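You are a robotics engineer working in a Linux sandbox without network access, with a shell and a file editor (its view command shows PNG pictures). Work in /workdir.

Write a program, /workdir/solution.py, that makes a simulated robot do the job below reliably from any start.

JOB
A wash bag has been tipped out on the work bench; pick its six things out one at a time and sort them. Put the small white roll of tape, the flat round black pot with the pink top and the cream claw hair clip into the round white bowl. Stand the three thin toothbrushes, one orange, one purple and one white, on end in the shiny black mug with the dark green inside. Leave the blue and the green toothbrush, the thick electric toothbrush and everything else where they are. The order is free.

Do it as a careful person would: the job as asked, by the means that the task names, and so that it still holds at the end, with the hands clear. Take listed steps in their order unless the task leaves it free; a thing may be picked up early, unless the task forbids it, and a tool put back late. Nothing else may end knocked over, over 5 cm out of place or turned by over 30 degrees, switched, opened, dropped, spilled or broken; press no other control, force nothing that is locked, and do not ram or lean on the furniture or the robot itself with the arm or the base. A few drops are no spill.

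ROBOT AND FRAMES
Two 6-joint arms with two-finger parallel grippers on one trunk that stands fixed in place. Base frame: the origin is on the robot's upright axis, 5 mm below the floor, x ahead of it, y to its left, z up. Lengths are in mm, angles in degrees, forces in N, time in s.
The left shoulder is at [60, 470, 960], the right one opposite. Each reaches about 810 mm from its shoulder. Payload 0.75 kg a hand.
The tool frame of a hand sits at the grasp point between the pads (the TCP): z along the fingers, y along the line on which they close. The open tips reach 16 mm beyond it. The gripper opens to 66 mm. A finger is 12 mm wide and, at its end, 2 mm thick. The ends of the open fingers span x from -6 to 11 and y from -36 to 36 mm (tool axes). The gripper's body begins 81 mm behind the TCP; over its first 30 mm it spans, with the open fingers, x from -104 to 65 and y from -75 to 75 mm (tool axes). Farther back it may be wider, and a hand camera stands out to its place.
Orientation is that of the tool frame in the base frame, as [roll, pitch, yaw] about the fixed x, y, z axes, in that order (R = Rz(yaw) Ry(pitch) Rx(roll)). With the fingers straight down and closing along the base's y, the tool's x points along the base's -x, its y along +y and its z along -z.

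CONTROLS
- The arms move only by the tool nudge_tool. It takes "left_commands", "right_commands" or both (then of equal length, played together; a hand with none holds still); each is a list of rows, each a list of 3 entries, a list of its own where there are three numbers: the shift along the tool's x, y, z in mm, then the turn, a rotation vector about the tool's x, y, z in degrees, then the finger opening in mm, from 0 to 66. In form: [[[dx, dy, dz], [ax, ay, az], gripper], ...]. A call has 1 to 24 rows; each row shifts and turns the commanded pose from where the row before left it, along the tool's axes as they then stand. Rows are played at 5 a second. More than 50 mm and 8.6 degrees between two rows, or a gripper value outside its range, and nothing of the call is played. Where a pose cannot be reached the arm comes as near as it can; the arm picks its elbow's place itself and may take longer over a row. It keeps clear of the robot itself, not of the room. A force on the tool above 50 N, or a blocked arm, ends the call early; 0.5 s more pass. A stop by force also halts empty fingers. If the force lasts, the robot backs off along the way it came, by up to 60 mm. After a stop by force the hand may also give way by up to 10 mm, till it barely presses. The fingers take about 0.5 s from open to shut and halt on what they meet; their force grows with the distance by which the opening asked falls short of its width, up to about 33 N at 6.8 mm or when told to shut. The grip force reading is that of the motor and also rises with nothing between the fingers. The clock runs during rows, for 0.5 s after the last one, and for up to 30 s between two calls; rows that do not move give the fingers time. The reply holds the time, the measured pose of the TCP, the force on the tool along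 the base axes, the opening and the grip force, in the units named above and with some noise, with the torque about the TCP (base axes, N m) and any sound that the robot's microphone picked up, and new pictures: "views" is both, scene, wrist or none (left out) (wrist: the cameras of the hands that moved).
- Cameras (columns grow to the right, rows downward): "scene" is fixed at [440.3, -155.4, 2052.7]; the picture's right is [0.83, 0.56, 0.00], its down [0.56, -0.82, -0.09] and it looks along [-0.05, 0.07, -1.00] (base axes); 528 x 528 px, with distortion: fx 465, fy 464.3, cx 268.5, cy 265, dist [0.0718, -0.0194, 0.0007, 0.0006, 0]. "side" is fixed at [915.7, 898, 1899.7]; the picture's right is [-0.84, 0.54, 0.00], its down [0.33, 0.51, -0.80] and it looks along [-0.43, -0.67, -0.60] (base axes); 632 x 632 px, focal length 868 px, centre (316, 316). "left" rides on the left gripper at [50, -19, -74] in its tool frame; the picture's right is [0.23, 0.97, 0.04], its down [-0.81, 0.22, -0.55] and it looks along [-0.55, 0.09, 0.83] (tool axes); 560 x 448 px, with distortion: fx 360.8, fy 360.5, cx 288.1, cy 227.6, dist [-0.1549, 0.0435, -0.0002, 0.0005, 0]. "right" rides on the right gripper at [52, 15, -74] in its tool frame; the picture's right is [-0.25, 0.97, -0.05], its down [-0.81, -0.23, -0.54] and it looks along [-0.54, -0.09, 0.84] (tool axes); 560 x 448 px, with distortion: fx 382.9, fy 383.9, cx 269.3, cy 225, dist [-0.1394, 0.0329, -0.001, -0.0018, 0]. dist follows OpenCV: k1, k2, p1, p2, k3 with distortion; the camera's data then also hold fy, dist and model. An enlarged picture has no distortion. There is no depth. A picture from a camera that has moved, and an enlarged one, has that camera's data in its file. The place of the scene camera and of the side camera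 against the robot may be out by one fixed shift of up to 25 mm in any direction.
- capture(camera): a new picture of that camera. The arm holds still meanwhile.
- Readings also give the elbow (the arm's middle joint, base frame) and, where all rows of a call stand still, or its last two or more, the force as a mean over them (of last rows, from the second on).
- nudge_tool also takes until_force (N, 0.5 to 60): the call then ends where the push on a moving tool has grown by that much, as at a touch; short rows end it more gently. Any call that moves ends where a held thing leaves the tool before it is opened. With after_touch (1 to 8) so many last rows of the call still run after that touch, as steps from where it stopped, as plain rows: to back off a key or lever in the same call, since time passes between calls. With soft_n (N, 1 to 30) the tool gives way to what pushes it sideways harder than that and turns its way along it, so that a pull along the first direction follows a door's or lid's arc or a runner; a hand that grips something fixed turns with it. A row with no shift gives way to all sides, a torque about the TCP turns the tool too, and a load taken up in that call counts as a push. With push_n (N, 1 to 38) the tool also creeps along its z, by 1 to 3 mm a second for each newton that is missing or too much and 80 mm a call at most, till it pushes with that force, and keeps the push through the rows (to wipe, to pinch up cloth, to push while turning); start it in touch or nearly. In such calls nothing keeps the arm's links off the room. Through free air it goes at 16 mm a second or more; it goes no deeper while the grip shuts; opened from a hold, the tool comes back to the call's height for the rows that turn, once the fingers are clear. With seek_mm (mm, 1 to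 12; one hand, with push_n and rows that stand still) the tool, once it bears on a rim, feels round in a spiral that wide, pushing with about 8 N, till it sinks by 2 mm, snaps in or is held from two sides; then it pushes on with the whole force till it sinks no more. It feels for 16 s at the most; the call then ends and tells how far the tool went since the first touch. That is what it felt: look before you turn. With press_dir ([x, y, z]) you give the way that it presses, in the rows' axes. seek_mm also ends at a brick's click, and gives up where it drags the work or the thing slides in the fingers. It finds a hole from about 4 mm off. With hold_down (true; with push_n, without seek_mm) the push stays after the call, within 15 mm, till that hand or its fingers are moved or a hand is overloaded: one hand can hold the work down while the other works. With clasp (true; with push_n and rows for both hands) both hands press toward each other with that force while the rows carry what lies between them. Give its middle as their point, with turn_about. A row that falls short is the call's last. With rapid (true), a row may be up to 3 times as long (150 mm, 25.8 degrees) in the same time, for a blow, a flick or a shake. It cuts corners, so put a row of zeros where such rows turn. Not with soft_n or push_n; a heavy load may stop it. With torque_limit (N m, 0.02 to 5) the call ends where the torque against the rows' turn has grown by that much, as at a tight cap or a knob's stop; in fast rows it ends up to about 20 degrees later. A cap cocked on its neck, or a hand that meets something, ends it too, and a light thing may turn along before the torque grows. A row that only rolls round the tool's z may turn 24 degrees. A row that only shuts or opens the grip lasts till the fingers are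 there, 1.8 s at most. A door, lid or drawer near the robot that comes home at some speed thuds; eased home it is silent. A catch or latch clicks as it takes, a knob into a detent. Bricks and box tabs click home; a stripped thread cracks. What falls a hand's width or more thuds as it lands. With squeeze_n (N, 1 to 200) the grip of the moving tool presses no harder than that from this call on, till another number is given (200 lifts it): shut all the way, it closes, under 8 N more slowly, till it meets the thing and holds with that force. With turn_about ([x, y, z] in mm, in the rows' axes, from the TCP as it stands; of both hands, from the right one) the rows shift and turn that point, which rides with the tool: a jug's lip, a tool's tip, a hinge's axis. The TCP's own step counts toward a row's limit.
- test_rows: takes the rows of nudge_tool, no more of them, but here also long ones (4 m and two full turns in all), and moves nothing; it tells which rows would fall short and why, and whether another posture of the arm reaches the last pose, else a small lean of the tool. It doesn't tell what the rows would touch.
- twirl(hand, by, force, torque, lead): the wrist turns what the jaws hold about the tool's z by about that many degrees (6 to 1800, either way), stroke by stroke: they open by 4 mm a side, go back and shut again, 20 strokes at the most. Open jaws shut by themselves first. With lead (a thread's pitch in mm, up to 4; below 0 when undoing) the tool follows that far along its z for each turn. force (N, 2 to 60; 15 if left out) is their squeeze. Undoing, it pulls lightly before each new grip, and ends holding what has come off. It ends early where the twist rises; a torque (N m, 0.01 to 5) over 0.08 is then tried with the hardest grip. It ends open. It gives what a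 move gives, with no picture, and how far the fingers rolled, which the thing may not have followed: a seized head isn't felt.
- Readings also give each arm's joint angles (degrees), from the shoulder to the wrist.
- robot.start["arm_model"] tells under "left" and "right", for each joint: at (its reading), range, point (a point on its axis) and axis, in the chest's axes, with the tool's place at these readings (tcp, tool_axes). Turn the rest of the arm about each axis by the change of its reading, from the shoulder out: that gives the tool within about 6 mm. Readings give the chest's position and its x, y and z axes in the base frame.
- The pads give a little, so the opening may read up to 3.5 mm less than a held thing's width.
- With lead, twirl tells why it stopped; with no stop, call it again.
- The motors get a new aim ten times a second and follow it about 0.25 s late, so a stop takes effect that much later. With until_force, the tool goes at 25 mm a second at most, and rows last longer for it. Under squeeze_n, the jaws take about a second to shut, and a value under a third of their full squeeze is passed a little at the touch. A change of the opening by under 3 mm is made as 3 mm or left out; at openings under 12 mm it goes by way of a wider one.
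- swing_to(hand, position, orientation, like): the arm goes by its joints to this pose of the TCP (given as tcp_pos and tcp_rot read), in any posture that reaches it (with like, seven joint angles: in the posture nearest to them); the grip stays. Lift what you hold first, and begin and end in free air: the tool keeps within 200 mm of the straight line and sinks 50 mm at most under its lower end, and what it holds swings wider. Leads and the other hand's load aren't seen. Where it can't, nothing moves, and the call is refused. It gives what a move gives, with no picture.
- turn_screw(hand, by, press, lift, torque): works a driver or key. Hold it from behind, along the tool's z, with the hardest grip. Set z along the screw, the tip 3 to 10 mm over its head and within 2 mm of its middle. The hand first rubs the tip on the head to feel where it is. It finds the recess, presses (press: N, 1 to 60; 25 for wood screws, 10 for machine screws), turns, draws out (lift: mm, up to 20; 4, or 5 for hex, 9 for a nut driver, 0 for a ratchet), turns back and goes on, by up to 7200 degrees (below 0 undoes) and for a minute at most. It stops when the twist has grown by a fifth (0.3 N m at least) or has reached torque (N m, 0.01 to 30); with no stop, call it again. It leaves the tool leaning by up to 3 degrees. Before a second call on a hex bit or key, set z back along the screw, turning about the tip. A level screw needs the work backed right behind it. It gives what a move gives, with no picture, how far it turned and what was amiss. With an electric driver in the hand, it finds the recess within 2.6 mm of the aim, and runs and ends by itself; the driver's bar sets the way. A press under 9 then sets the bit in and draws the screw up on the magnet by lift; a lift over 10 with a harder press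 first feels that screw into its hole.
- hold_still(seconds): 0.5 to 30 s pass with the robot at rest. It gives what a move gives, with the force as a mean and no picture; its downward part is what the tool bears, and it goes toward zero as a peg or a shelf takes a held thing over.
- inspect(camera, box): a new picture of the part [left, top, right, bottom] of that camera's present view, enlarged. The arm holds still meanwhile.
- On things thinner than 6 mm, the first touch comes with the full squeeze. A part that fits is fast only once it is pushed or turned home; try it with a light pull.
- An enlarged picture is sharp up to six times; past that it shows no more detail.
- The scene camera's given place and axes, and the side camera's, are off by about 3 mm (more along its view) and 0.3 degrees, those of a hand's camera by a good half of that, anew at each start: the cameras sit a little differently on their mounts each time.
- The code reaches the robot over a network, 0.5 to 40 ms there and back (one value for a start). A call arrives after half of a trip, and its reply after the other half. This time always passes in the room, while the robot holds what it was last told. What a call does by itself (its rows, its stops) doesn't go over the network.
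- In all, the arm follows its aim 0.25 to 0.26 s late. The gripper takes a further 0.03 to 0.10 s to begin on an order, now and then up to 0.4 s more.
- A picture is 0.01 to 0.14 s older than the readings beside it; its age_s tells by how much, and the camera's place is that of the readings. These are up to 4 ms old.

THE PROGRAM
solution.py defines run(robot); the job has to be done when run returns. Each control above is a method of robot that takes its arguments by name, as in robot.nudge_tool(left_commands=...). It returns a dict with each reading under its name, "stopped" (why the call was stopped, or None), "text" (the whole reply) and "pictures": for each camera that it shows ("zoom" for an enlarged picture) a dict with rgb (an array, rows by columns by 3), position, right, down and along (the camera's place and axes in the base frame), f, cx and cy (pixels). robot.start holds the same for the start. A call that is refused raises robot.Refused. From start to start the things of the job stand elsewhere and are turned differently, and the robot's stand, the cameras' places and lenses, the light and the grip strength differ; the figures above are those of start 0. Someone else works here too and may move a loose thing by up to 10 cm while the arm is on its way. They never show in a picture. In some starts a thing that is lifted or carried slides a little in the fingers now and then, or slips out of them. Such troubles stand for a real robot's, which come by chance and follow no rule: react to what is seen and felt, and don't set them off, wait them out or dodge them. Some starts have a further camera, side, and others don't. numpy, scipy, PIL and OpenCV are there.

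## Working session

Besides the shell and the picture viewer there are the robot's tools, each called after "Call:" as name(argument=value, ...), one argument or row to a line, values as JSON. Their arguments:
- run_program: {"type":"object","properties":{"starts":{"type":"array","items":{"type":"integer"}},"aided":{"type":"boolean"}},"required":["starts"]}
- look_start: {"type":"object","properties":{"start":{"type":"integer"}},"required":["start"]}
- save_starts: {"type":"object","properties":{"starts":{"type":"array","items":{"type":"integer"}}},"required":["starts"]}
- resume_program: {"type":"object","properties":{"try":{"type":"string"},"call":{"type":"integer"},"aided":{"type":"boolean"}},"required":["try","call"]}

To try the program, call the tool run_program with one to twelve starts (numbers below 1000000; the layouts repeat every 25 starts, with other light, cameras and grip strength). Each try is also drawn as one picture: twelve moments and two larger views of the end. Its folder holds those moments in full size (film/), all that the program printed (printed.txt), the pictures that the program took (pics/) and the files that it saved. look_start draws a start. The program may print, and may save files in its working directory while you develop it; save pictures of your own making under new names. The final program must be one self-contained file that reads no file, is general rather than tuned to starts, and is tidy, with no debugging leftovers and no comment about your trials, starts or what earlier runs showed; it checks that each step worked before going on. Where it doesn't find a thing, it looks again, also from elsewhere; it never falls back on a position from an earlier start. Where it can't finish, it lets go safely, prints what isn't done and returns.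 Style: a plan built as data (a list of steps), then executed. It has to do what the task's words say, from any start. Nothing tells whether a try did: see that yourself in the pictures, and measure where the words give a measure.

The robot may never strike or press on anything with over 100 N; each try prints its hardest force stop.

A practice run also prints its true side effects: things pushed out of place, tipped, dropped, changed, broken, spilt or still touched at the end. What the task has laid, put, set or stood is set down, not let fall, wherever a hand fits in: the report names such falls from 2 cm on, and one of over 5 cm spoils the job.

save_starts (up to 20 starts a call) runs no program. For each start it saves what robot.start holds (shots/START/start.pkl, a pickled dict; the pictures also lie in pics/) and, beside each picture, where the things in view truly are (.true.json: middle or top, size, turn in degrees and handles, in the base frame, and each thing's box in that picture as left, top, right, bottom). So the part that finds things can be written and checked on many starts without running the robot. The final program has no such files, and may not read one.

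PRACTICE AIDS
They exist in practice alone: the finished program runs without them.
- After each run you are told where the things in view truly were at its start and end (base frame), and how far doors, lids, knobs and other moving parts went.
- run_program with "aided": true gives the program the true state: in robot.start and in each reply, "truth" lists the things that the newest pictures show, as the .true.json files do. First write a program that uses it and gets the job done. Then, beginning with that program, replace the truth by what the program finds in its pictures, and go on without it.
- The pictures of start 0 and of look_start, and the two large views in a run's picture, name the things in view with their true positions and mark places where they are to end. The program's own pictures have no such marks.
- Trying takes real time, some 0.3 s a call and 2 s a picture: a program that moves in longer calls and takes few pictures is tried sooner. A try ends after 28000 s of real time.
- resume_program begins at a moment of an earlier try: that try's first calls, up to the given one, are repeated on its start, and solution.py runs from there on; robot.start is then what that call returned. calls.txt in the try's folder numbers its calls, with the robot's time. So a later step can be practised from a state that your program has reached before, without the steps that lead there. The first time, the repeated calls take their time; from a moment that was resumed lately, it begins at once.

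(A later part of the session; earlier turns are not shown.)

```bash
cd /workdir && sed -n 1,520p solution.py
```

```text
"""Sorts the things of a wash bag: tape, pot and hair clip into the bowl, three toothbrushes into the mug.

The scene camera finds the things by their colours and outlines. Each hand finds its own true place by
matching the bench's wood grain, and checks a thing or a container from close by before it goes down.
A thing that no arm can bring straight to its container is first laid on free wood within reach.
A step of the PLAN counts as done once a fresh view shows its thing in the container.
"""
from dataclasses import astuple, dataclass, replace

import cv2
import numpy as np
from scipy.ndimage import binary_fill_holes, map_coordinates, maximum
from scipy.optimize import least_squares, minimize
from scipy.spatial.transform import Rotation

# ------------------------------------------------------------------ geometry
# Poses are 4x4 matrices in mm; most helpers also take stacks of them.

X, Y, Z = np.eye(3)


def pose(position=(0, 0, 0), rotation=np.eye(3)):
    position, rotation = np.asarray(position, float), np.asarray(rotation, float)
    out = np.zeros(np.broadcast_shapes(position.shape[:-1], rotation.shape[:-2]) + (4, 4))
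    out[..., :3, :3], out[..., :3, 3], out[..., 3, 3] = rotation, position, 1
    return out


def turn(axis, degrees):
    """Pure rotation(s) about a unit axis."""
    angle, cross = np.radians(degrees)[..., None, None], np.cross(np.eye(3), axis)
    return pose(rotation=np.eye(3) + np.sin(angle) * cross + (1 - np.cos(angle)) * (cross @ cross))


def apply(frame, points):
    return points @ np.swapaxes(frame[..., :3, :3], -1, -2) + frame[..., None, :3, 3]


def difference(new, old):
    """Shift (mm) and rotation vector (rad) from one pose to another, in base axes."""
    rotation = Rotation.from_matrix(new[..., :3, :3] @ np.swapaxes(old[..., :3, :3], -1, -2))
    return np.concatenate([new[..., :3, 3] - old[..., :3, 3], rotation.as_rotvec()], axis=-1)


def displaced(frame, change):
    return pose(frame[:3, 3] + change[:3], Rotation.from_rotvec(change[3:]).as_matrix() @ frame[:3, :3])


def combinations(*values):
    """Every combination of the given values, as one flat array per argument."""
    return [grid.ravel() for grid in np.meshgrid(*values, indexing='ij')]


def ramp(value, zero, one):
    return np.clip((value - zero) / (one - zero), 0, 1)


def climb(score, steps):
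    """The offsets near zero at which a score is highest, searched with the given first steps."""
    simplex = np.vstack([np.zeros(len(steps)), np.eye(len(steps))])
    options = {'initial_simplex': simplex, 'xatol': 0.05, 'fatol': np.inf, 'maxfev': 300}
    return minimize(lambda x: -score(x * steps), simplex[0], method='Nelder-Mead', options=options).x * steps


def circle(radius, z=0.0, count=48):
    angle = np.linspace(0, 2 * np.pi, count, endpoint=False)
    return np.c_[radius * np.cos(angle), radius * np.sin(angle), np.full(count, z)]


# ---------------------------------------------------------------- kinematics
# Joints (degrees): waist, shoulder, elbow, forearm roll, wrist pitch, wrist roll.

SHOULDERS = {'left': np.array([60.0, 470, 960]), 'right': np.array([60.0, -470, 960])}
UPPER_ARM, FOREARM, HAND, UPPER_ARM_BEND = 305.85, 300.0, 199.7, 11.23
PAD = np.array([2.4, 0, 12])  # where the fingertips pinch, in the tool frame
JOINT_AXES = (Z, Y, Y, Z, Y, Z)
LINK_LENGTHS = (0, UPPER_ARM, FOREARM, 0, HAND, 0)
JOINT_LOW = np.array([-100, -60, 38, -120, 15, -168])
JOINT_HIGH = np.array([100, 66, 160, 120, 118, 168])


def link_frames(shoulder, joints):
    """The frame at the far end of each link; the last is the tool's."""
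    angles = np.asarray(joints, float) + [0, UPPER_ARM_BEND, -UPPER_ARM_BEND, 0, 0, 0]
    frames = [pose(shoulder)]
    for i, (axis, length) in enumerate(zip(JOINT_AXES, LINK_LENGTHS)):
        frames.append(frames[-1] @ turn(axis, angles[..., i]) @ pose(length * Z))
    return frames[1:]


def forward(shoulder, joints):
    return link_frames(shoulder, joints)[-1]


def inverse(shoulder, tool):
    """Joints for tool pose(s), elbow up and wrist bent forward; NaN where out of reach."""
    wrist = tool[..., :3, 3] - HAND * tool[..., :3, 2] - shoulder
    span = np.linalg.norm(wrist, axis=-1)
    with np.errstate(invalid='ignore'):
        rise = np.arccos((UPPER_ARM ** 2 + span ** 2 - FOREARM ** 2) / (2 * UPPER_ARM * span))
        fold = np.arccos((span ** 2 - UPPER_ARM ** 2 - FOREARM ** 2) / (2 * UPPER_ARM * FOREARM))
    waist = np.degrees(np.arctan2(wrist[..., 1], wrist[..., 0]))
    lean = np.degrees(np.arctan2(np.hypot(wrist[..., 0], wrist[..., 1]), wrist[..., 2]) - rise)
    forearm = turn(Z, waist) @ turn(Y, np.nan_to_num(lean + np.degrees(fold)))
    rest = np.swapaxes(forearm, -1, -2) @ tool
    return np.stack([waist, lean - UPPER_ARM_BEND, np.degrees(fold) + UPPER_ARM_BEND,
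                     np.degrees(np.arctan2(rest[..., 1, 2], rest[..., 0, 2])),
                     np.degrees(np.arccos(np.clip(rest[..., 2, 2], -1, 1))),
                     np.degrees(np.arctan2(rest[..., 2, 1], -rest[..., 2, 0]))], axis=-1)


def shifted(joints, shift, point=PAD):
    """Joints that shift a point of the tool frame.

    The elbow sticks and would make the shoulder reverse, so it stays nearly still and the tool is
    allowed to nod a little instead.
    """
    def frame(angles):
        return forward(np.zeros(3), angles) @ pose(point)

    target = pose(shift) @ frame(joints)
    weights = np.array([1, 1, 1, 5, 5, 5])
    reluctance = np.diag([0.003, 0.003, 0.5, 0.003, 0.003, 0.003])
    result = np.array(joints, float)
    for _ in range(5):
        slope = 100 * difference(frame(result + np.eye(6) / 100), frame(result)) * weights
        miss = np.r_[difference(target, frame(result)) * weights, reluctance @ (joints - result)]
        result += np.linalg.lstsq(np.vstack([slope.T, reluctance]), miss, rcond=None)[0]
    return result


# ------------------------------------------------------------------- cameras

WORK_AREA = ((190, -660), (790, 540))
EDGE_RANGE = (200, 420)
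LEVEL_RANGE = (800, 940)


@dataclass
class Picture:
    """A picture with its lens data and its camera's pose (x right, y down, z along the view)."""
    data: dict
    frame: np.ndarray
    hidden: np.ndarray = None

    @classmethod
    def of(cls, data):
        axes = Rotation.from_matrix(np.array([data['right'], data['down'], data['along']]).T)
        return cls(data, pose(data['position'], axes.as_matrix()))

    @property
    def eye(self):
        return self.frame[:3, 3]

    def project(self, points):
        local = (points - self.eye).astype(np.float32) @ self.frame[:3, :3].astype(np.float32)
        depth = np.maximum(local[..., 2], 1)
        x, y = local[..., 0] / depth, local[..., 1] / depth
        r2 = np.minimum(x * x + y * y, 1.8)
        if self.data.get('dist') is not None:
            k1, k2, p1, p2, k3 = map(float, self.data['dist'])
            gain = 1 + r2 * (k1 + r2 * (k2 + r2 * k3))
            x, y = (x * gain + 2 * p1 * x * y + p2 * (r2 + 2 * x * x),
                    y * gain + 2 * p2 * x * y + p1 * (r2 + 2 * y * y))
        pixels = np.stack([self.data['cx'] - 0.5 + self.data['f'] * x,
                           self.data['cy'] - 0.5 + self.data.get('fy', self.data['f']) * y], axis=-1)
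        return pixels.astype(np.float32)

    def cells(self, points):
        """Fractional row and column at which points in space appear."""
        return self.project(points)[..., ::-1]

    def colours_at(self, points):
        """Colours at a 2-D array of points, and which of the points are in view."""
        pixels, rgb = self.project(points), self.data['rgb']
        column, row = pixels[..., 0], pixels[..., 1]
        seen = (column >= 0) & (row >= 0) & (column <= rgb.shape[1] - 1) & (row <= rgb.shape[0] - 1)
        if self.hidden is not None:
            seen &= cv2.remap(self.hidden, pixels, None, cv2.INTER_NEAREST) == 0
        return cv2.remap(rgb, pixels, None, cv2.INTER_LINEAR, borderMode=cv2.BORDER_REPLICATE), seen


def blur(image, sigma):
    """Gaussian blur; wide ones are done on a shrunken copy."""
    image = np.asarray(image, np.float32)
    shrink = int(sigma // 3)
    if shrink < 2:
        return cv2.GaussianBlur(image, (0, 0), sigma)
    small = cv2.resize(image, None, fx=1 / shrink, fy=1 / shrink, interpolation=cv2.INTER_AREA)
    return cv2.resize(cv2.GaussianBlur(small, (0, 0), sigma / shrink), image.shape[1::-1])


def local_mean(image, mask, sigma):
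    """Blur that takes in the masked cells only; it fades to zero far from them."""
    weight = mask.astype(np.float32).reshape(mask.shape + (1,) * (image.ndim - 2))
    return blur(image * weight, sigma) / np.maximum(blur(mask, sigma).reshape(weight.shape), 0.02)


def shrunk(mask, cells):
    kernel = cv2.getStructuringElement(cv2.MORPH_ELLIPSE, (2 * cells + 1,) * 2)
    return cv2.erode(mask.astype(np.uint8), kernel) > 0


def grown(mask, cells):
    return ~shrunk(~mask, cells)


def paint(canvas, corners, value):
    """Fill the convex hull of some (row, column) points."""
    hull = cv2.convexHull(np.round(corners.reshape(-1, 2)[:, ::-1].clip(-2000, 3000) * 16).astype(np.int32))
    cv2.fillConvexPoly(canvas, hull, value, shift=4)


class TopView:
    """Pictures from one eye laid flat on the bench top: rows run along x, columns along y."""

    def __init__(self, pictures, level, area, cell=1.0):
        self.eye, self.level, self.cell = pictures[0].eye, level, cell
        self.corner = np.array(area[0], float)
        x, y = np.meshgrid(*(np.arange(low, high, cell) for low, high in zip(*area)), indexing='ij')
        self.points = np.stack([x, y, np.full(x.shape, level)], axis=-1)
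        self.logs = np.zeros(self.points.shape, np.float32)
        self.seen = np.zeros(x.shape, bool)
        for picture in pictures:
            colours, seen = picture.colours_at(self.points)
            logs = np.log(colours.astype(np.float32) + 8)
            shared = seen & self.seen
            if shared.sum() > 100:
                logs += np.median((self.logs - logs)[shared], axis=0)
            np.copyto(self.logs, logs, where=seen[..., None])
            self.seen |= seen

    def cells(self, points):
        """Fractional row and column at which points in space appear."""
        stretch = (self.eye[2] - self.level) / np.maximum(self.eye[2] - points[..., 2:], 1)
        return (self.eye[:2] + (points[..., :2] - self.eye[:2]) * stretch - self.corner) / self.cell

    def point(self, cell, height):
        """The point at a height above the bench that appears at a cell."""
        flat = self.corner + np.asarray(cell) * self.cell
        return np.r_[flat + (self.eye[:2] - flat) * height / (self.eye[2] - self.level), self.level + height]

    def sample(self, layer, points):
        """A layer's values where the points appear; zero outside the view."""
        return map_coordinates(layer, np.moveaxis(self.cells(points), -1, 0), np.float32, order=1)

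    def grain(self, wood, size=1):
        """The wood's pattern at a scale of some cells, with the light and the contrast evened out."""
        light = self.logs.mean(axis=-1)
        band = (local_mean(light, wood, 0.9 * size) - local_mean(light, wood, 3.5 * size)) * wood
        return band / np.sqrt(local_mean(band ** 2, wood, 10 * size) + 0.004 ** 2)


class BenchView(TopView):
    """A top view in which the bench, its bare wood and the colours of the things are told apart.

    Colours are taken relative to the wood nearby, which cancels the light's tint and strength.
    """

    def __init__(self, pictures, level, bench=None):
        super().__init__(pictures, level, WORK_AREA)
        logs = local_mean(self.logs, self.seen, 0.7)
        rough = blur(np.abs(logs - local_mean(logs, self.seen, 2)).max(axis=-1) * self.seen, 1.5)
        tone = logs @ np.array([[1, -1, 0], [0, 1, -1], [1 / 3] * 3], np.float32).T
        likely = self.seen & (self.points[..., 0] > EDGE_RANGE[1]) & (np.abs(self.points[..., 1]) < 500)
        smooth = self.seen & (rough < 0.015 + 2.5 * np.median(rough[likely]))
        tone -= np.median(tone[likely][::7], axis=0)
        self.bench = self.beyond_edge(ramp(self.unlike_wood(tone), 2.0, 1.0)) if bench is None else bench
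        for tolerance, reach in ((1.4, 60), (1.0, 25)):
            wood = smooth & self.bench & (self.unlike_wood(tone) < tolerance)
            tone -= local_mean(tone, shrunk(wood, 2), reach)
        self.wood = smooth & self.bench & (self.unlike_wood(tone) < 1.2)
        red, yellow, light = np.moveaxis(tone, -1, 0)
        warmth, hue = 0.55 * red + 0.83 * yellow, 0.83 * red - 0.55 * yellow
        self.colours = {
            'white': ramp(warmth, -0.08, -0.24) * ramp(warmth, -0.85, -0.65) * ramp(np.abs(hue), 0.3, 0.18)
            * ramp(light, -0.3, 0.0),
            'bristle': ramp(red, -0.05, -0.17) * ramp(yellow, -0.05, -0.2),
            'cream': ramp(red, -0.02, -0.11) * ramp(yellow, 0.15, 0.0) * ramp(warmth, -0.6, -0.4)
            * ramp(light, -0.3, 0.0),
            'orange': ramp(red, 0.03, 0.14) * ramp(yellow, 0.08, 0.28) * ramp(light, -0.9, -0.6),
            'purple': ramp(yellow, -0.15, -0.5) * ramp(hue, 0.1, 0.3) * ramp(red, 0.6, 0.4),
            'pink': ramp(red, 0.35, 0.7) * ramp(yellow, -0.15, -0.4),
            'yellow': ramp(yellow, 0.1, 0.25) * ramp(red, -0.35, -0.2),
            'dark': ramp(light, -0.4, -0.9) * ramp(warmth, 0.1, -0.05) * ramp(np.abs(yellow + 0.2), 0.6, 0.4),
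            'grey': ramp(light, 0.25, -0.05) * ramp(red, -0.5, -0.35) * ramp(warmth, 0.0, -0.1),
        }
        self.colours['pale orange'] = np.maximum(self.colours['orange'], self.sheen(tone))
        handles = np.maximum(self.colours['orange'], self.colours['purple'])
        self.ground = np.maximum((self.unlike_wood(tone) < 1.5) | ~self.bench, handles)
        self.grains = {cell: self.grain(self.wood, cell) for cell in (1, 2)}

    @staticmethod
    def unlike_wood(tone):
        """About one at the limit of what grain and shadows do to the wood's tone."""
        spread = np.array([[0.5, 0.87, 0], [0.87, -0.5, 0], [0, 0, 1]]) / [[0.14], [0.065], [0.75]]
        return np.linalg.norm(tone @ spread.T.astype(np.float32), axis=-1)

    @staticmethod
    def sheen(tone):
        """Strips with the wood's hue but more red light than on either side: orange plastic in a lamp's glare."""
        red, yellow, light = np.moveaxis(tone, -1, 0)
        red_light = light + (2 * red + yellow) / 3
        ridge = cv2.morphologyEx(red_light, cv2.MORPH_TOPHAT, cv2.getStructuringElement(cv2.MORPH_ELLIPSE, (21, 21)))
        return ramp(ridge, 0.05, 0.12) * ramp(red_light, 0.0, 0.06) * ramp(yellow, -0.18, -0.08)

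    def beyond_edge(self, woody):
        """The cells beyond the straight line that best parts the floor from the wood."""
        woody, inner = blur(woody, 3), shrunk(self.seen, 8)
        step = np.gradient(woody, axis=0) * inner
        offset, slope = combinations(np.arange(*EDGE_RANGE, 2), np.arange(-0.35, 0.35, 0.005))
        y = np.arange(-600, 600, 20)
        lines = np.stack(np.broadcast_arrays(offset[:, None] + slope[:, None] * y, y, self.level), axis=-1)
        best = self.sample(step, lines).sum(axis=1).argmax()
        return self.points[..., 0] > offset[best] + slope[best] * self.points[..., 1]


# -------------------------------------------------------------------- things

@dataclass(frozen=True)
class Hold:
    """Where a thing may be pinched, in its own frame."""
    x: float
    tip: float  # least height of any part of the fingers
    width: float
    play: float  # on each side, as the fingers come down
    cost: float = 0.0
    pad: float = 0.0  # least height of the point that pinches
    skew: float = 0.0  # degrees by which the closing fingers turn the thing


@dataclass(frozen=True)
class Shape:
    """A thing lying on one of its faces, with the origin in the middle of its underside.

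    The pieces are (colour, corners); each is convex and spans two outlines with equally many corners.
    Round shapes have no yaws to tell apart.
    """
    pieces: list
    holds: tuple = ()
    yaws: range = ()


def drum(lower, upper):
    """A round piece between two (radius, height) rings."""
    count = max(48, int(2.5 * upper[0]))
    return np.array([circle(*lower, count), circle(*upper, count)])


def disc(radius, height):
    return drum((0, height), (radius, height))


def bar(*ends):
    """A piece along x between two (x, half width, bottom, top) sections."""
    return np.array([[[x, y, z] for y in np.linspace(-half, half, 5) for z in (low, high)]
                     for x, half, low, high in ends])


def rib(x, half, *ends):
    """A 4 mm thick strip across x between two (y, z) points."""
    along = np.subtract(*ends)
    across = 2 * np.array([0, along[1], -along[0]]) / np.linalg.norm(along)
    return np.array([[np.r_[x + dx, end] + side * across for dx in (-half, 0, half) for side in (-1, 1)]
                     for end in ends])


def tipped(pieces, roll):
    """The same pieces rolled onto another face."""
    corners = apply(turn(X, roll), np.vstack([piece.reshape(-1, 3) for _, piece in pieces]))
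    frame = pose(-corners.min(axis=0) - np.ptp(corners, axis=0) * (0.5, 0.5, 0)) @ turn(X, roll)
    return [(colour, apply(frame, piece)) for colour, piece in pieces]


def pot_shapes():
    body, holds = [('dark', disc(27.5, 0)), ('dark', drum((27.5, 0), (27.5, 17)))], (Hold(0, 3, 55, 7),)
    return [Shape(body + [(top, disc(22.5, 18.7))], holds) for top in ('pink', None)]


def tape_shapes():
    """One face shows the wide core, the other only a small hole."""
    roll = [('white', drum((21, 0), (20.5, 16.5))), ('white', disc(20.5, 16.5))]
    flat = [Shape(roll + [('grey', disc(core, 16.5))], (Hold(0, 4, 42, 7), Hold(0, 8, 42, 7, 1))) for core in (10, 3)]
    return flat + [Shape(tipped(roll, 90), (Hold(0, 18, 16.5, 9),), range(0, 180, 15))]


def brush_shape(colour):
    """The head points along x. Holds with little play are for crowded brushes, skew ones for far-off brushes."""
    sections = [(-92, 4, 1, 8), (-39, 7, 0, 9.5), (20, 6, 0, 9), (58, 2.7, 1, 6)]
    head = bar((60, 6, 0, 6), (92, 6, 0, 6)), bar((65, 5, 5, 15), (92, 5, 5, 15))
    pieces = [(colour, bar(*ends)) for ends in zip(sections, sections[1:])] + [('bristle', piece) for piece in head]
    holds = (Hold(-22, 2, 13.5, 6.5, 0.6), Hold(5, 2, 12.5, 6.5, 0.1), Hold(20, 2, 12, 6.5), Hold(32, 2, 10, 6.5, 0.4),
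             Hold(-60, 2, 11.5, 4, 3), Hold(20, 2, 12, 3.5, 1.2), Hold(48, 1, 7, 4, 2.5), Hold(-80, 2, 9.5, 4, 5),
             Hold(-75, 2, 10, 7.5, 8, skew=-22), Hold(-75, 2, 10, 7.5, 8, skew=22))
    return Shape(pieces, holds, range(0, 360, 6))


def clip_shapes():
    """Held high on its wings, and over a tooth of each jaw: a fingertip between two teeth would jam."""
    half = [rib(0, 27.5, (1.2, 23.5), (5.8, 23.5)), rib(0, 13.5, (4, 24.5), (12, 38.5))]
    for x in (-21, -5, 11, 27):
        half += [rib(x, 2, (4, 22.5), (17, 14.5)), rib(x, 2, (17, 14.5), (-6.5, 2))]
    pieces = [('cream', piece * (side, side, 1)) for piece in half for side in (-1, 1)]
    return [Shape(pieces, tuple(Hold(x, 20, 26, 15, pad=33) for x in (-7, 7)), range(0, 180, 15)),
            Shape(tipped(pieces, 101), (Hold(0, 6, 40, 8),), range(0, 360, 15))]


BRUSHES = ('orange toothbrush', 'purple toothbrush', 'white toothbrush')
CONTAINERS = ('bowl', 'mug')
# The first shape of each thing is its usual one.
SHAPES = {
    'bowl': [Shape([('white', drum((46, 0), (75, 61.5)))])],
    'mug': [Shape([(None, drum((39, 0), (46.5, 100))), ('dark', drum((45, 100), (46.5, 100)))])],
    'pot': pot_shapes(),
    'tape': tape_shapes(),
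    'orange toothbrush': [brush_shape('orange'), brush_shape('pale orange')],
    'purple toothbrush': [brush_shape('purple')],
    'white toothbrush': [brush_shape('white')],
    'clip': clip_shapes(),
}
SCALE_RANGE = (0.82, 1.22)
FLOOR = 4  # height of the bowl's and the mug's floor


@dataclass
class Thing:
    name: str
    shape: Shape
    frame: np.ndarray
    scale: float = 1.0

    @property
    def place(self):
        return self.frame[:3, 3]

    @property
    def radius(self):
        return self.scale * max(piece[..., 0].max() for _, piece in self.shape.pieces)

    @property
    def height(self):
        return self.scale * max(piece[..., 2].max() for _, piece in self.shape.pieces)

    @property
    def colours(self):
        return {colour for colour, _ in self.shape.pieces if colour}

    def pieces(self):
        return [(colour, apply(self.frame, piece * self.scale)) for colour, piece in self.shape.pieces]

    def cloud(self, spacing=2):
        """Points along the edges of the pieces."""
        return np.vstack([np.linspace(*piece, int(np.abs(piece[1] - piece[0]).max() / spacing) + 2).reshape(-1, 3)
                          for _, piece in self.pieces()])

    def at(self, frame):
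        return replace(self, frame=frame)

    def nudged(self, dx, dy, yaw=0.0, growth=0.0):
        frame = displaced(self.frame, np.array([dx, dy, 0, 0, 0, np.radians(yaw)]))
        return replace(self, frame=frame, scale=float(np.clip(self.scale + growth, *SCALE_RANGE)))


def resting(thing, level, others):
    """A round thing raised and tilted so that it rests as low as it can on a level and the others."""
    foot = np.r_[thing.place[:2], level]
    support = np.vstack([circle(thing.radius)] + [other.cloud() - foot for other in others])
    support = support[np.hypot(*support[:, :2].T) < thing.radius + 1]
    slopes = np.transpose(combinations(*[np.linspace(-0.4, 0.4, 17)] * 2))
    heights = np.max(support[:, 2] - slopes @ support[:, :2].T, axis=1)
    best = np.argmin(heights + np.linalg.norm(slopes, axis=1))
    return thing.at(displaced(pose(foot), np.r_[heights[best] * Z, slopes[best, 1], -slopes[best, 0], 0]))


def standing(brush, mug, heading, back, aside, gap, spin):
    """Poses of a brush that stands in the mug and leans toward a heading, up to a gap from the rim.

    Its foot is set back and aside from the middle of the floor, and it is spun about itself.
    """
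    reach = back + np.sqrt(np.maximum((mug.radius - 8 - gap) ** 2 - np.square(aside), 0))
    lean = np.degrees(np.arctan2(reach, mug.height - FLOOR))
    foot = pose(mug.place + FLOOR * Z) @ turn(Z, heading) @ pose(np.stack([-back, aside, 0 * back], axis=-1))
    return foot @ turn(Y, lean - 90) @ turn(X, spin) @ pose((brush.radius, 0, -4.5))


# ------------------------------------------------------------ finding things

GOOD_LIKENESS, POOR_LIKENESS = 0.65, 0.45


def silhouette(view, thing, margin=0):
    """Where a thing shows in a view: the first cell of a window, and a mask for each colour."""
    pieces = [(colour, view.cells(piece.reshape(-1, 3))) for colour, piece in thing.pieces()]
    corners = np.vstack([cells for _, cells in pieces]).clip(-200, 1400)
    first = np.floor(corners.min(axis=0)).astype(int) - margin
    canvas = np.zeros(np.ceil(corners.max(axis=0)).astype(int) + margin + 1 - first, np.uint8)
    labels = {}
    for colour, cells in pieces:
        paint(canvas, cells - first, labels.setdefault(colour, len(labels) + 1))
    return first, {colour: canvas == label for colour, label in labels.items()}


def window(layer, first, shape):
    """A part of a layer, with zeros where it sticks out."""
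    shift = np.float32([[1, 0, -first[1]], [0, 1, -first[0]]])
    return cv2.warpAffine(layer, shift, shape[::-1], flags=cv2.INTER_NEAREST)


def covered(view, things):
    canvas = np.zeros(view.seen.shape, np.uint8)
    for thing in things:
        for _, piece in thing.pieces():
            paint(canvas, view.cells(piece), 1)
    return canvas > 0


def contrast_kernel(mask):
    """Weights that compare a layer's mean on a mask with its mean just around it."""
    halo = grown(mask, 8) & ~binary_fill_holes(grown(mask, 1))
    return (mask / max(mask.sum(), 1) - halo / max(halo.sum(), 1)).astype(np.float32)
```

```bash
cd /workdir && sed -n 520,1020p solution.py
```

```text
    return (mask / max(mask.sum(), 1) - halo / max(halo.sum(), 1)).astype(np.float32)


class Finder:
    """Looks for things by their colours, in those cells of a bench view that aren't taken."""

    def __init__(self, view, taken):
        self.view, self.free = view, (view.bench & view.seen & ~taken).astype(np.float32)

    def likeness(self, thing):
        """From zero to one: how well a thing's colours show at its pose, and how freely it lies there."""
        first, masks = silhouette(self.view, thing, margin=15)
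        whole = np.any(list(masks.values()), axis=0)
        free = window(self.free, first, whole.shape)
        shares = [np.sum(window(self.view.colours[colour], first, whole.shape) * free * contrast_kernel(mask))
                  / max(free[mask].mean(), 0.7) for colour, mask in masks.items() if colour]
        ground = window(self.view.ground, first, whole.shape)[grown(whole, 14) & ~grown(whole, 6)].mean()
        usual = 1 if thing.shape is SHAPES[thing.name][0] else 0.85 - 0.25 * ramp(abs(thing.scale - 1.02), 0.14, 0.2)
        return usual * np.prod(np.maximum(shares, 0)) ** (1 / len(shares)) * ramp(ground, -0.2, 0.6)

    def cover(self, thing, toll=0.35):
        """The area of its own colours that a thing covers, less a toll on all its area."""
        first, masks = silhouette(self.view, thing)
        return sum((window(self.view.colours[colour], first, mask.shape)[mask] - toll)
                   @ window(self.free, first, mask.shape)[mask] for colour, mask in masks.items() if colour)

    def fitted(self, thing, scale):
        """The thing shifted, turned and, with no scale given, sized to cover its colours; with its likeness first."""
        thing, steps = replace(thing, scale=scale or thing.scale), np.array([3, 3, 4, 0 if scale else 0.05])
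        for _ in range(2):
            thing = thing.nudged(*climb(lambda change: self.cover(thing.nudged(*change)), steps))
        return self.likeness(thing), thing

    def candidates(self, name, shape, count=4):
        """The likeliest rough poses of a thing anywhere on the bench."""
        def halved(image):
            return cv2.resize(image, None, fx=0.5, fy=0.5, interpolation=cv2.INTER_AREA)

        model = Thing(name, shape, pose(np.r_[self.view.eye[:2], self.view.level]))
        trials = [model.nudged(0, 0, yaw) for yaw in shape.yaws]
        trials = trials or [model.nudged(0, 0, 0, growth) for growth in (-0.1, 0, 0.1)]
        layers = {colour: halved(self.view.colours[colour] * self.free) for colour in model.colours}
        scores = []
        for trial in trials:
            shares = [cv2.filter2D(layers[colour], -1, 4 * halved(contrast_kernel(mask)))
                      for colour, mask in silhouette(self.view, trial, margin=9)[1].items() if colour]
            scores.append(np.prod(np.maximum(shares, 0), axis=0))
        best, which = np.max(scores, axis=0) ** (1 / len(layers)), np.argmax(scores, axis=0)
        for _ in range(count):
            cell = np.unravel_index(best.argmax(), best.shape)
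            if best[cell] > 0.2:
                place = self.view.point(np.multiply(cell, 2), model.height)
                yield trials[which[cell]].nudged(*(place - model.place)[:2])
            cv2.circle(best, (int(cell[1]), int(cell[0])), 12, 0, -1)

    def find(self, name, last, lenient):
        """A thing on the bench, where it last was or else anywhere; None if nothing is enough like it.

        A lenient search also takes a poor likeness, and a thing that lies on an unusual face or in glare.
        """
        scale = last.scale if last and name in CONTAINERS else None
        if last:
            yaw = np.degrees(np.arctan2(last.frame[1, 0], last.frame[0, 0]))
            score, thing = self.fitted(last.at(pose(np.r_[last.place[:2], self.view.level]) @ turn(Z, yaw)), scale)
            if score > GOOD_LIKENESS:
                return thing
        shapes, least = (SHAPES[name], POOR_LIKENESS) if lenient else (SHAPES[name][:1], GOOD_LIKENESS)
        fits = [self.fitted(guess, scale) for shape in shapes for guess in self.candidates(name, shape)]
        return max(fits + [(least, None)], key=lambda fit: fit[0])[1]

    def in_mug(self, brush, mug):
        """A brush as it leans in the mug."""
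        stances = combinations(range(0, 360, 8), (0, 16, 30), (-16, -8, 0, 8, 16))
        return max(map(brush.at, standing(brush, mug, *stances, gap=0, spin=0)), key=lambda one: self.cover(one, 0.15))


def new_area(views, containers):
    """The area (mm2) in and just around a container's mouth that has changed between two views."""
    radius = int(containers[0].radius * 1.12) + (20 if containers[0].name == 'mug' else -15)
    old, new = (blur(window(view.logs, view.cells(one.place + one.height * Z) - radius, (2 * radius,) * 2), 1)
                for view, one in zip(views, containers))
    new -= np.median((views[1].logs - views[0].logs)[views[0].wood][::9], axis=0)
    nearby = np.ones((7, 7))
    change = np.maximum(new - cv2.dilate(old, nearby), cv2.erode(old, nearby) - new).max(axis=-1)
    return np.sum((change > 0.12) & (np.hypot(*(np.indices(change.shape) - radius)) < radius))


class Edges:
    """Tells how much of a thing's outline runs along edges in some pictures, whatever the colours."""

    def __init__(self, *pictures):
        self.layers = []
        for picture in pictures:
            slopes = np.gradient(blur(np.log(picture.data['rgb'] + 8.0), 1.0), axis=(0, 1))
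            seen = shrunk(picture.hidden == 0, 3).astype(np.float32)
            self.layers.append((picture, seen, [np.ascontiguousarray(slope) for slope in slopes]))

    def support(self, thing):
        """The share of the visible outline that lies on edges, and the share that is visible."""
        thing = replace(thing, shape=Shape([piece for piece in thing.shape.pieces if piece[0]]))
        backed = shown = 1e-6
        for picture, seen, slopes in self.layers:
            first, masks = silhouette(picture, thing, margin=4)
            normal = np.gradient(blur(np.any(list(masks.values()), axis=0), 0.8))
            length = np.hypot(*normal)
            on = length > 0.1
            visible = length[on] * window(seen, first, on.shape)[on] / (length.sum() + 1)
            across = sum(window(slope, first, on.shape)[on] * (part[on] / length[on])[:, None]
                         for slope, part in zip(slopes, normal))
            strength = np.square(across).sum(axis=-1)
            backed, shown = backed + visible @ (strength / (strength + 0.03 ** 2)), shown + visible.sum()
        return backed / shown, shown

    def snapped(self, thing, reach):
        """The thing shifted by up to about that reach onto the edges."""
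        def score(shift):
            return self.support(thing.nudged(*shift))[0] - 0.1 * np.sum(np.square(shift)) / reach ** 2

        steps = np.arange(-reach, reach + 0.1, 1.5)
        rough = max(np.transpose(combinations(steps, steps)), key=score)
        return thing.nudged(*(rough + climb(lambda change: score(rough + change), np.ones(2))))


# ------------------------------------------------------- where the hands are
# The readings are off by millimetres and degrees, and the scene camera by more. All places are
# therefore kept as the scene camera sees them, and a hand finds itself there by the wood's grain.

# The edges of a fingertip as the hand's camera sees them; y counts from the finger's inner face.
FINGERTIP_OUTLINE = np.array([[-8.3, 1.5, 0], [-2.6, 0, 16], [7.4, 0, 16], [7.4, 1.6, 16], [10.2, 9.6, 0]])
# Sections of a finger: z, lowest x, highest x, inner y, outer y.
FINGER_SECTIONS = np.array([[16, -2.6, 7.4, 0, 1.6], [0, -8.3, 10.2, 1, 9.6], [-33, -22, 17, 3, 25],
                            [-55, -32, 28, 4, 29]])
ERROR_SPREAD = np.array([0.8, 0.3, 0.3, 2.5, 2, 2, 12, 12, 14])  # six joints, then the shoulder's place
SIGHTING_SPREAD = np.r_[1, 1, 1, np.radians([0.2] * 3)]
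GOOD_MATCH = 0.55


def both_fingers(points, opening):
    return np.array([(points + opening / 2 * Y) * (1, side, 1) for side in (-1, 1)])


def mount_error(pictures, opening):
    """How far a hand's camera sits from its given place, from the fingertips in pictures in the tool frame.

    A finger stands out only against something bright, so each counts by the picture that shows it best.
    """
    def contrast(errors, lights, width):
        pixels = pictures[0].project(edges - np.asarray(errors)[..., None, None, None, :])
        along = pixels[..., -1:, :, :, :] - pixels[..., :1, :, :, :]
        outward = along[..., ::-1] * [[[-1, 1]], [[1, -1]]] / np.linalg.norm(along, axis=-1, keepdims=True)
        outside, inside = (np.moveaxis(pixels + reach * outward, -1, 0)[::-1] for reach in (width, -width))
        steps = [map_coordinates(light, outside, order=1) - map_coordinates(light, inside, order=1)
                 for light in lights]
        return np.mean(np.tanh(np.divide(steps, 80)) * (2, 1, 0.3, 2), axis=(-1, -3)).max(axis=0).mean(axis=-1)

    corners = both_fingers(FINGERTIP_OUTLINE, opening)
    edges = np.linspace(corners[:, :-1], corners[:, 1:], 12)[1:-1]
    soft, sharp = ([blur(picture.data['rgb'].mean(axis=-1), sigma) for picture in pictures] for sigma in (1.5, 0.8))
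    trials = np.transpose(combinations(np.arange(-6, 7.0), np.arange(-6, 7.0), np.arange(-10, 11.0)))
    rough = trials[contrast(trials, soft, 3).argmax()]
    return rough + climb(lambda change: contrast(rough + change, sharp, 1.2), np.full(3, 0.7))


def finger_pieces(opening):
    """Points that span each finger, with a margin, in the tool frame."""
    corners = np.array([[[x, y, z] for x in (x0 - 2, x1 + 2) for y in (y0 - 2, y1 + 2)]
                        for z, x0, x1, y0, y1 in FINGER_SECTIONS])
    return list(both_fingers(np.linspace(corners[:-1], corners[1:], 12).reshape(-1, 3), opening))


def masked(picture, tool, pieces):
    """A picture with the pixels marked that some convex pieces of a tool hide."""
    hidden = np.zeros(picture.data['rgb'].shape[:2], np.uint8)
    for piece in pieces:
        paint(hidden, picture.cells(apply(tool, piece)), 1)
    return replace(picture, hidden=hidden)


class GrainMatcher:
    """Finds the pose from which a hand's picture shows the same wood grain as the bench view."""

    def __init__(self, bench, picture):
        self.bench, self.picture = bench, picture
        points = bench.points[::8, ::8]
        near = np.linalg.norm(points - picture.eye, axis=-1) < 120 + 1.4 * (picture.eye[2] - bench.level)
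        points = points[picture.colours_at(points)[1] & near & bench.wood[::8, ::8]][:, :2]
        self.area = (points.min(axis=0) - 16, points.max(axis=0) + 16) if len(points) > 30 else None

    def hand_grain(self, frame, cell):
        view = TopView([replace(self.picture, frame=frame)], self.bench.level, self.area, cell)
        logs = blur(view.logs, 0.8)
        slope = np.hypot(cv2.Sobel(logs, -1, 1, 0), cv2.Sobel(logs, -1, 0, 1)).mean(axis=-1) / 8
        smooth = shrunk(view.seen & (slope < 0.05), 3 - cell)
        return view, view.grain(smooth, 1), smooth

    def bench_grain(self, cell, margin=0):
        first = (self.area[0] - self.bench.corner).astype(int) - margin * cell
        shape = tuple((self.area[1] - self.area[0]).astype(int) + 2 * margin * cell)
        return [np.ascontiguousarray(window(layer, first, shape)[::cell, ::cell])
                for layer in (self.bench.grains[cell], self.bench.wood.astype(np.float32))]

    def slid(self, frame, reach):
        """The level shift of a pose, within reach, that matches best; with its score."""
        margin = int(reach // 2)
        _, grain, smooth = self.hand_grain(frame, 2)
        wanted, wood = self.bench_grain(2, margin)
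        overlap = cv2.matchTemplate(wood, smooth.astype(np.float32), cv2.TM_CCORR)
        scores = cv2.matchTemplate(wanted, grain, cv2.TM_CCORR) / np.sqrt(np.abs(overlap) + 50)
        shift = 2 * (np.array(np.unravel_index(scores.argmax(), scores.shape)) - margin)
        return scores.max(), displaced(frame, np.r_[shift, 0, 0, 0, 0])

    def refined(self, frame, cell, rounds):
        """The pose improved on all six axes by Gauss-Newton steps; with its correlation first."""
        wanted, wood = self.bench_grain(cell)
        for _ in range(rounds):
            view, grain, smooth = self.hand_grain(frame, cell)
            used = shrunk(smooth & (wood > 0), 1)
            if used.sum() * cell ** 2 < 1500:
                return 0.0, frame
            slope = np.stack([g[used] for g in np.gradient((grain + wanted) / 2, cell)], axis=-1)
            rays = view.points[used] - view.eye
            slope = np.c_[slope, -np.sum(slope * rays[:, :2], axis=1) / rays[:, 2]]
            slope = np.c_[slope, np.cross(rays, slope)]
            miss = (grain - wanted)[used]
            weighted = slope.T / (1 + miss ** 2)
            curvature = weighted @ slope + np.diag([0.01] * 3 + [100] * 3)
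            step = 1.6 * np.linalg.solve(curvature, weighted @ miss)
            frame = displaced(frame, step)
            if np.abs(step[:3]).max() < 0.04 * cell:
                break
        return np.corrcoef(grain[used], wanted[used])[0, 1], frame

    def search(self, guesses, reach):
        """The best match near any of the guessed poses."""
        if self.area is None:
            return 0.0, guesses[0]
        starts = sorted((self.slid(guess, reach) for guess in guesses), key=lambda start: -start[0])
        best = max((self.refined(frame, 2, 20) for _, frame in starts[:4]), key=lambda match: match[0])
        best = self.refined(self.slid(best[1], 12)[1], 2, 20)
        return self.refined(best[1], 1, 12)


def calibrate(arms, eye, free_scale):
    """Fit each arm's joint offsets and shoulder shift to its sightings.

    A wrong bench level scales all that the scene camera sees about its eye. With free_scale that
    factor is fitted too, taken out of the sightings and returned.
    """
    def rescaled(tools, unknowns):
        return pose(eye + (tools[:, :3, 3] - eye) * (1 + unknowns[-1] * scale_spread), tools[:, :3, :3])

    def misses(unknowns):
        parts = [unknowns]
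        for arm, errors in zip(arms, unknowns[:-1].reshape(-1, 9) * ERROR_SPREAD):
            joints, tools = map(np.array, zip(*arm.sightings))
            expected = forward(SHOULDERS[arm.side] + errors[6:], joints + errors[:6])
            miss = difference(rescaled(tools, unknowns), expected) / SIGHTING_SPREAD
            parts.append(np.ravel(miss / (1 + np.square(miss).sum(axis=1, keepdims=True) / 12) ** 0.3))
        return np.concatenate(parts)

    arms, scale_spread = [arm for arm in arms if arm.sightings], 0.1 * free_scale
    unknowns = least_squares(misses, np.r_[np.ravel([arm.errors / ERROR_SPREAD for arm in arms]), 0]).x
    for arm, errors in zip(arms, unknowns[:-1].reshape(-1, 9) * ERROR_SPREAD):
        joints, tools = map(np.array, zip(*arm.sightings))
        arm.errors, arm.sightings = errors, list(zip(joints, rescaled(tools, unknowns)))
    return 1 + unknowns[-1] * scale_spread


# ---------------------------------------------------------------------- arms

WIDE_OPEN = 66
EMPTY_GRIP = 2.5  # shut fingers that read less than this hold nothing
SHOULDER = np.eye(6)[1]
RESTING_LAG, LIFTING_LAG = 0.6, 2.8  # degrees by which the shoulder hangs under its aim
BORNE = 14  # friction alone doesn't keep a hand this far above its aim
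MIRROR = {'left': np.array([-1, 1, 1, -1, 1, -1]), 'right': np.ones(6)}
PARKED = np.array([-25.0, -27, 97, 0, 108, 0])
LOOKOUTS = np.array([[42.0, 13, 52, 0, 103, 0], [30, -5, 75, 0, 106, 0], [38, 2, 72, 0, 80, 140],
                     [12, -10, 84, 25, 92, 110]])
# The x, y and z ranges of the rail, the two cameras and the motor housing, in the tool frame.
HAND_BOXES = [((-40, 15), (-75, 75), (-100, -76)), ((42, 65), (-30, 30), (-86, -62)),
              ((-112, -62), (-22, 22), (-123, -98)), ((-25, 25), (-25, 25), (-210, -190))]


class Trouble(Exception):
    """Something did not go as planned; the bench has to be looked at anew."""


class Arm:
    """One arm, moved in joint space. Joints are as the motors read them, poses as they truly are."""

    def __init__(self, robot, side):
        self.robot, self.side = robot, side
        self.parked, self.lookouts = PARKED * MIRROR[side], LOOKOUTS * MIRROR[side]
        self.errors, self.sightings, self.mount = np.zeros(9), [], None
        self.take_in(robot.start)
        self.aim, self.grip = self.joints, WIDE_OPEN

    def take_in(self, reply):
        rotation = Rotation.from_euler('xyz', reply[f'{self.side}_tcp_rot'], degrees=True)
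        self.reading = pose(reply[f'{self.side}_tcp_pos'], rotation.as_matrix())
        self.joints = inverse(SHOULDERS[self.side], self.reading)
        self.opening, self.grip_force = reply[f'{self.side}_opening'], reply[f'{self.side}_gripper_force']

    def tool_at(self, joints):
        return forward(SHOULDERS[self.side] + self.errors[6:], joints + self.errors[:6])

    def joints_for(self, tool):
        return inverse(SHOULDERS[self.side] + self.errors[6:], tool) - self.errors[:6]

    @property
    def tool(self):
        return self.tool_at(self.joints)

    def play(self, rows, **options):
        try:
            reply = self.robot.nudge_tool(**{f'{self.side}_commands': rows}, **options)
        except self.robot.Refused as refusal:
            raise Trouble(f'a move of the {self.side} arm was refused: {refusal}') from refusal
        self.take_in(reply)
        if reply['stopped'] or 'out of reach' in reply['text']:
            self.aim = self.joints
            raise Trouble(reply['stopped'] or f'the {self.side} arm fell short')
        return reply

    def still_rows(self, count):
        return [[[0, 0, 0], [0, 0, 0], float(self.grip)]] * count

    def follow(self, waypoints, pace=1.0):
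        """Go through joint waypoints; a pace of one is as fast as rows may be."""
        path = [self.aim]
        for waypoint in waypoints:
            tools = forward(np.zeros(3), np.linspace(path[-1], waypoint, 21))
            rates = 20 * np.linalg.norm(difference(tools[1:], tools[:-1]).reshape(-1, 2, 3), axis=-1)
            path.extend(np.linspace(path[-1], waypoint, int(np.max(rates / (45, np.radians(8.3))) / pace) + 2)[1:])
        tools = forward(np.zeros(3), np.array(path))
        steps = difference(np.linalg.inv(tools[:-1]) @ tools[1:], pose())
        rows = [[step[:3].tolist(), np.degrees(step[3:]).tolist(), float(self.grip)] for step in steps]
        for first in range(0, len(rows), 24):
            self.play(rows[first:first + 24])
            self.aim = path[min(first + 24, len(rows))]

    def miss(self, tool, point=PAD):
        """The shift that would bring a point of the hand to where a tool pose has it."""
        return (tool - self.tool)[:3] @ np.r_[point, 1]

    def creep(self, tool, above=0.0, tolerance=1.5, rounds=1, point=PAD):
        """Bring a point to where a tool pose has it, or above, against the joints' sag and friction.

        The tolerance holds along the line on which the fingers close; across it is twice as wide.
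        """
        for _ in range(rounds):
            shift = self.miss(tool, point) + above * Z
            if np.linalg.norm(shift @ tool[:3, :3] / (2, 1, 2)) > tolerance:
                self.follow([shifted(self.aim, shift, point)], pace=0.35)

    def lower(self, tool, heights, point):
        """Go down through some heights to a tool pose, but no farther once something bears the hand."""
        for height, tolerance in [(height, 1.5) for height in heights] + [(0, 1.5), (0, 3.5)]:
            if self.tool[2, 3] < self.tool_at(self.aim)[2, 3] + BORNE:
                self.creep(tool, height, tolerance, point=point)

    def relax(self):
        """Aim at where the hand is, so that it no longer presses on anything."""
        self.follow([self.joints - RESTING_LAG * SHOULDER])

    def lift(self, *shifts):
        """Make some shifts in a row. The shoulder takes the weight first, or the hand would dip."""
        path = [self.joints - LIFTING_LAG * SHOULDER]
        for shift in shifts:
            path.append(shifted(path[-1], shift))
        self.follow(path, pace=0.33)

    def set_grip(self, opening, **options):
        self.grip = min(opening, WIDE_OPEN)
        self.play(self.still_rows(2), **options)

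    def snapshot(self):
        """A picture of the hand's camera, posed in the tool frame."""
        picture = Picture.of(self.play(self.still_rows(1), views='wrist')['pictures'][self.side])
        return replace(picture, frame=np.linalg.inv(self.reading) @ picture.frame)

    def posed(self, snapshot, joints):
        """A snapshot posed where it was taken, with the fingers masked out."""
        return masked(Picture(snapshot.data, self.tool_at(joints) @ self.mount), self.tool_at(joints),
                      finger_pieces(self.opening))

    def without_hand(self, picture):
        """Another camera's picture with this hand masked out."""
        rail, front, back, motor = (np.transpose(combinations(*box)) for box in HAND_BOXES)
        stem = motor + 110 * Z
        wrist = np.vstack([motor * 1.5, stem * (1.5, 1.5, 1)])
        pieces = [rail, np.vstack([front, stem]), np.vstack([back, stem]), wrist]
        return masked(picture, self.tool, finger_pieces(self.opening) + pieces)

    def sight(self, match, joints, leeway=np.inf):
        """Keep a grain match as a sighting of the tool, if it is good and near enough to what was expected."""
        tool = match[1] @ np.linalg.inv(self.mount)
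        surprise = np.linalg.norm(difference(tool, self.tool_at(joints)) / SIGHTING_SPREAD)
        kept = match[0] > GOOD_MATCH and surprise < leeway
        if kept:
            self.sightings.append((joints, tool))
        return kept


# ----------------------------------------------------------------- obstacles

GAPS = np.array([0, 2, 4, 6, 10, 16, 24, 34])


def gripper_points(opening):
    """Points on the gripper, and the gap that each should keep."""
    z = np.array([16, 8, 0, -10, -22, -36, -55])
    x0, x1, y0, y1 = (np.interp(-z, -FINGER_SECTIONS[:, 0], column) for column in FINGER_SECTIONS.T[1:])
    finger = np.vstack([np.c_[x, y1, z] for x in (x0, x1)] + [np.c_[x, y0, z][2::2] for x in (x0, x1)])
    boxes = [np.transpose(combinations(*(np.linspace(low, high, (high - low) // 26 + 2) for low, high in box)))
             for box in HAND_BOXES]
    points = np.vstack([*both_fingers(finger, min(opening, WIDE_OPEN)), *boxes])
    return points, np.interp(-points[:, 2], (-16, 76), (6, 28))


def clutter_cells(view, things):
    """The cells that show neither wood nor any of the things."""
    clutter = view.seen & shrunk(view.bench, 8) & ~view.wood & ~grown(covered(view, things), 8)
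    return grown(shrunk(grown(clutter, 1), 5), 2)


def clutter_heights(view, clutter):
    """How tall the things that aren't part of the job may be, on a 2 mm grid.

    Each is taken to be a column no taller than its outline allows; yellow ones are flat.
    """
    count, labels = cv2.connectedComponents(clutter.astype(np.uint8))
    yellow = grown(shrunk(view.colours['yellow'] > 0.5, 2), 18)
    girth = cv2.distanceTransform((clutter & ~yellow).astype(np.uint8), cv2.DIST_L2, 3)
    limit = np.minimum(6 * np.array(maximum(girth, labels, range(count))), 175)[labels]
    limit = np.where(yellow, 45, limit)[::2, ::2]
    heights, upright = np.zeros(limit.shape, np.float32), clutter[::2, ::2].copy()
    for height in range(5, 180, 10):
        heights[upright] = height + 5
        upright[upright] = view.sample(clutter.astype(np.float32), view.points[::2, ::2][upright] + height * Z) > 0.5
        upright &= limit > height
    return heights


class Terrain:
    """The heights of all that stands on the bench, on a 2 mm grid, widened by each of the GAPS."""

    def __init__(self, view, clutter, things):
        self.corner, self.level = view.corner, view.level
        self.heights = np.zeros_like(clutter)
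        for thing in things:
            cloud = thing.cloud()
            np.maximum.at(self.heights, self.index(cloud), cloud[:, 2] - view.level)
        self.heights = np.maximum(cv2.morphologyEx(self.heights, cv2.MORPH_CLOSE, np.ones((3, 3))), clutter)
        discs = [cv2.getStructuringElement(cv2.MORPH_ELLIPSE, (gap + 1,) * 2) for gap in GAPS.tolist()]
        solid = np.where(self.heights > 0, self.heights, -6)
        self.widened = np.stack([cv2.dilate(solid, disc) for disc in discs], axis=-1) + GAPS.astype(np.float32)
        self.roomy = shrunk(view.bench & view.seen, 40)[::2, ::2] & (self.widened[..., -2] < GAPS[-2])

    def index(self, points):
        cells = np.round((points[..., :2] - self.corner) / 2).astype(int).clip(0, np.subtract(self.heights.shape, 1))
        return cells[..., 0], cells[..., 1]

    def crowding(self, frames, points, wanted):
        """For each pose of some points: zero if all keep their gaps, one at a touch, more the deeper they hit."""
        result = np.zeros(len(frames))
        for first in range(0, len(frames), 2000):
            placed = apply(frames[first:first + 2000], points)
            over = (placed[..., 2:] - self.level).astype(np.float32) - self.widened[self.index(placed)]
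            clear = np.sum(over > 0, axis=-1)
            each = np.where(clear, ramp(GAPS[clear - 1], wanted, 0), 1.1 + 0.6 * ramp(over[..., 0], 0, -30))
            result[first:first + 2000] = each.max(axis=-1) + 0.2 * each.mean(axis=-1)
        return result


def route(arm, terrain, goal, load=np.empty((0, 3))):
    """Waypoints to the goal joints: up by the shoulder, across as low as is safe, and down again."""
    points = np.vstack([gripper_points(max(arm.grip, arm.opening))[0], load])
    rise, fall = combinations(*[(0, 2, 4, 6, 9, 12, 16, 20, 25, 30, 37, 45)] * 2)
    up, down = arm.aim - np.outer(rise, SHOULDER), goal - np.outer(fall, SHOULDER)
    tools = pose(-12 * Z) @ arm.tool_at(np.linspace(up, down, 30))
    crowding = terrain.crowding(tools.reshape(-1, 4, 4), points, GAPS[-1]).reshape(30, -1).max(axis=0)
    too_far_back = np.minimum(up[:, 1], down[:, 1]) < JOINT_LOW[1]
    best = np.argmin((rise + fall) / 2 + tools[..., 2, 3].max(axis=0) / 8 + 300 * crowding + 1000 * too_far_back)
    return [up[best], down[best], goal]


# ------------------------------------------------------------ choosing a move

RELAY_COST = 3.0
AWKWARD, HOPELESS = 10.0, 32.0


@dataclass
class Grasps:
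    """Ways to take a thing, each with its cost, the thing's width there and the opening to come with."""
    approaches: np.ndarray  # tool poses in the thing's frame before the fingers close
    frames: np.ndarray  # the same once they have closed
    costs: np.ndarray
    widths: np.ndarray
```

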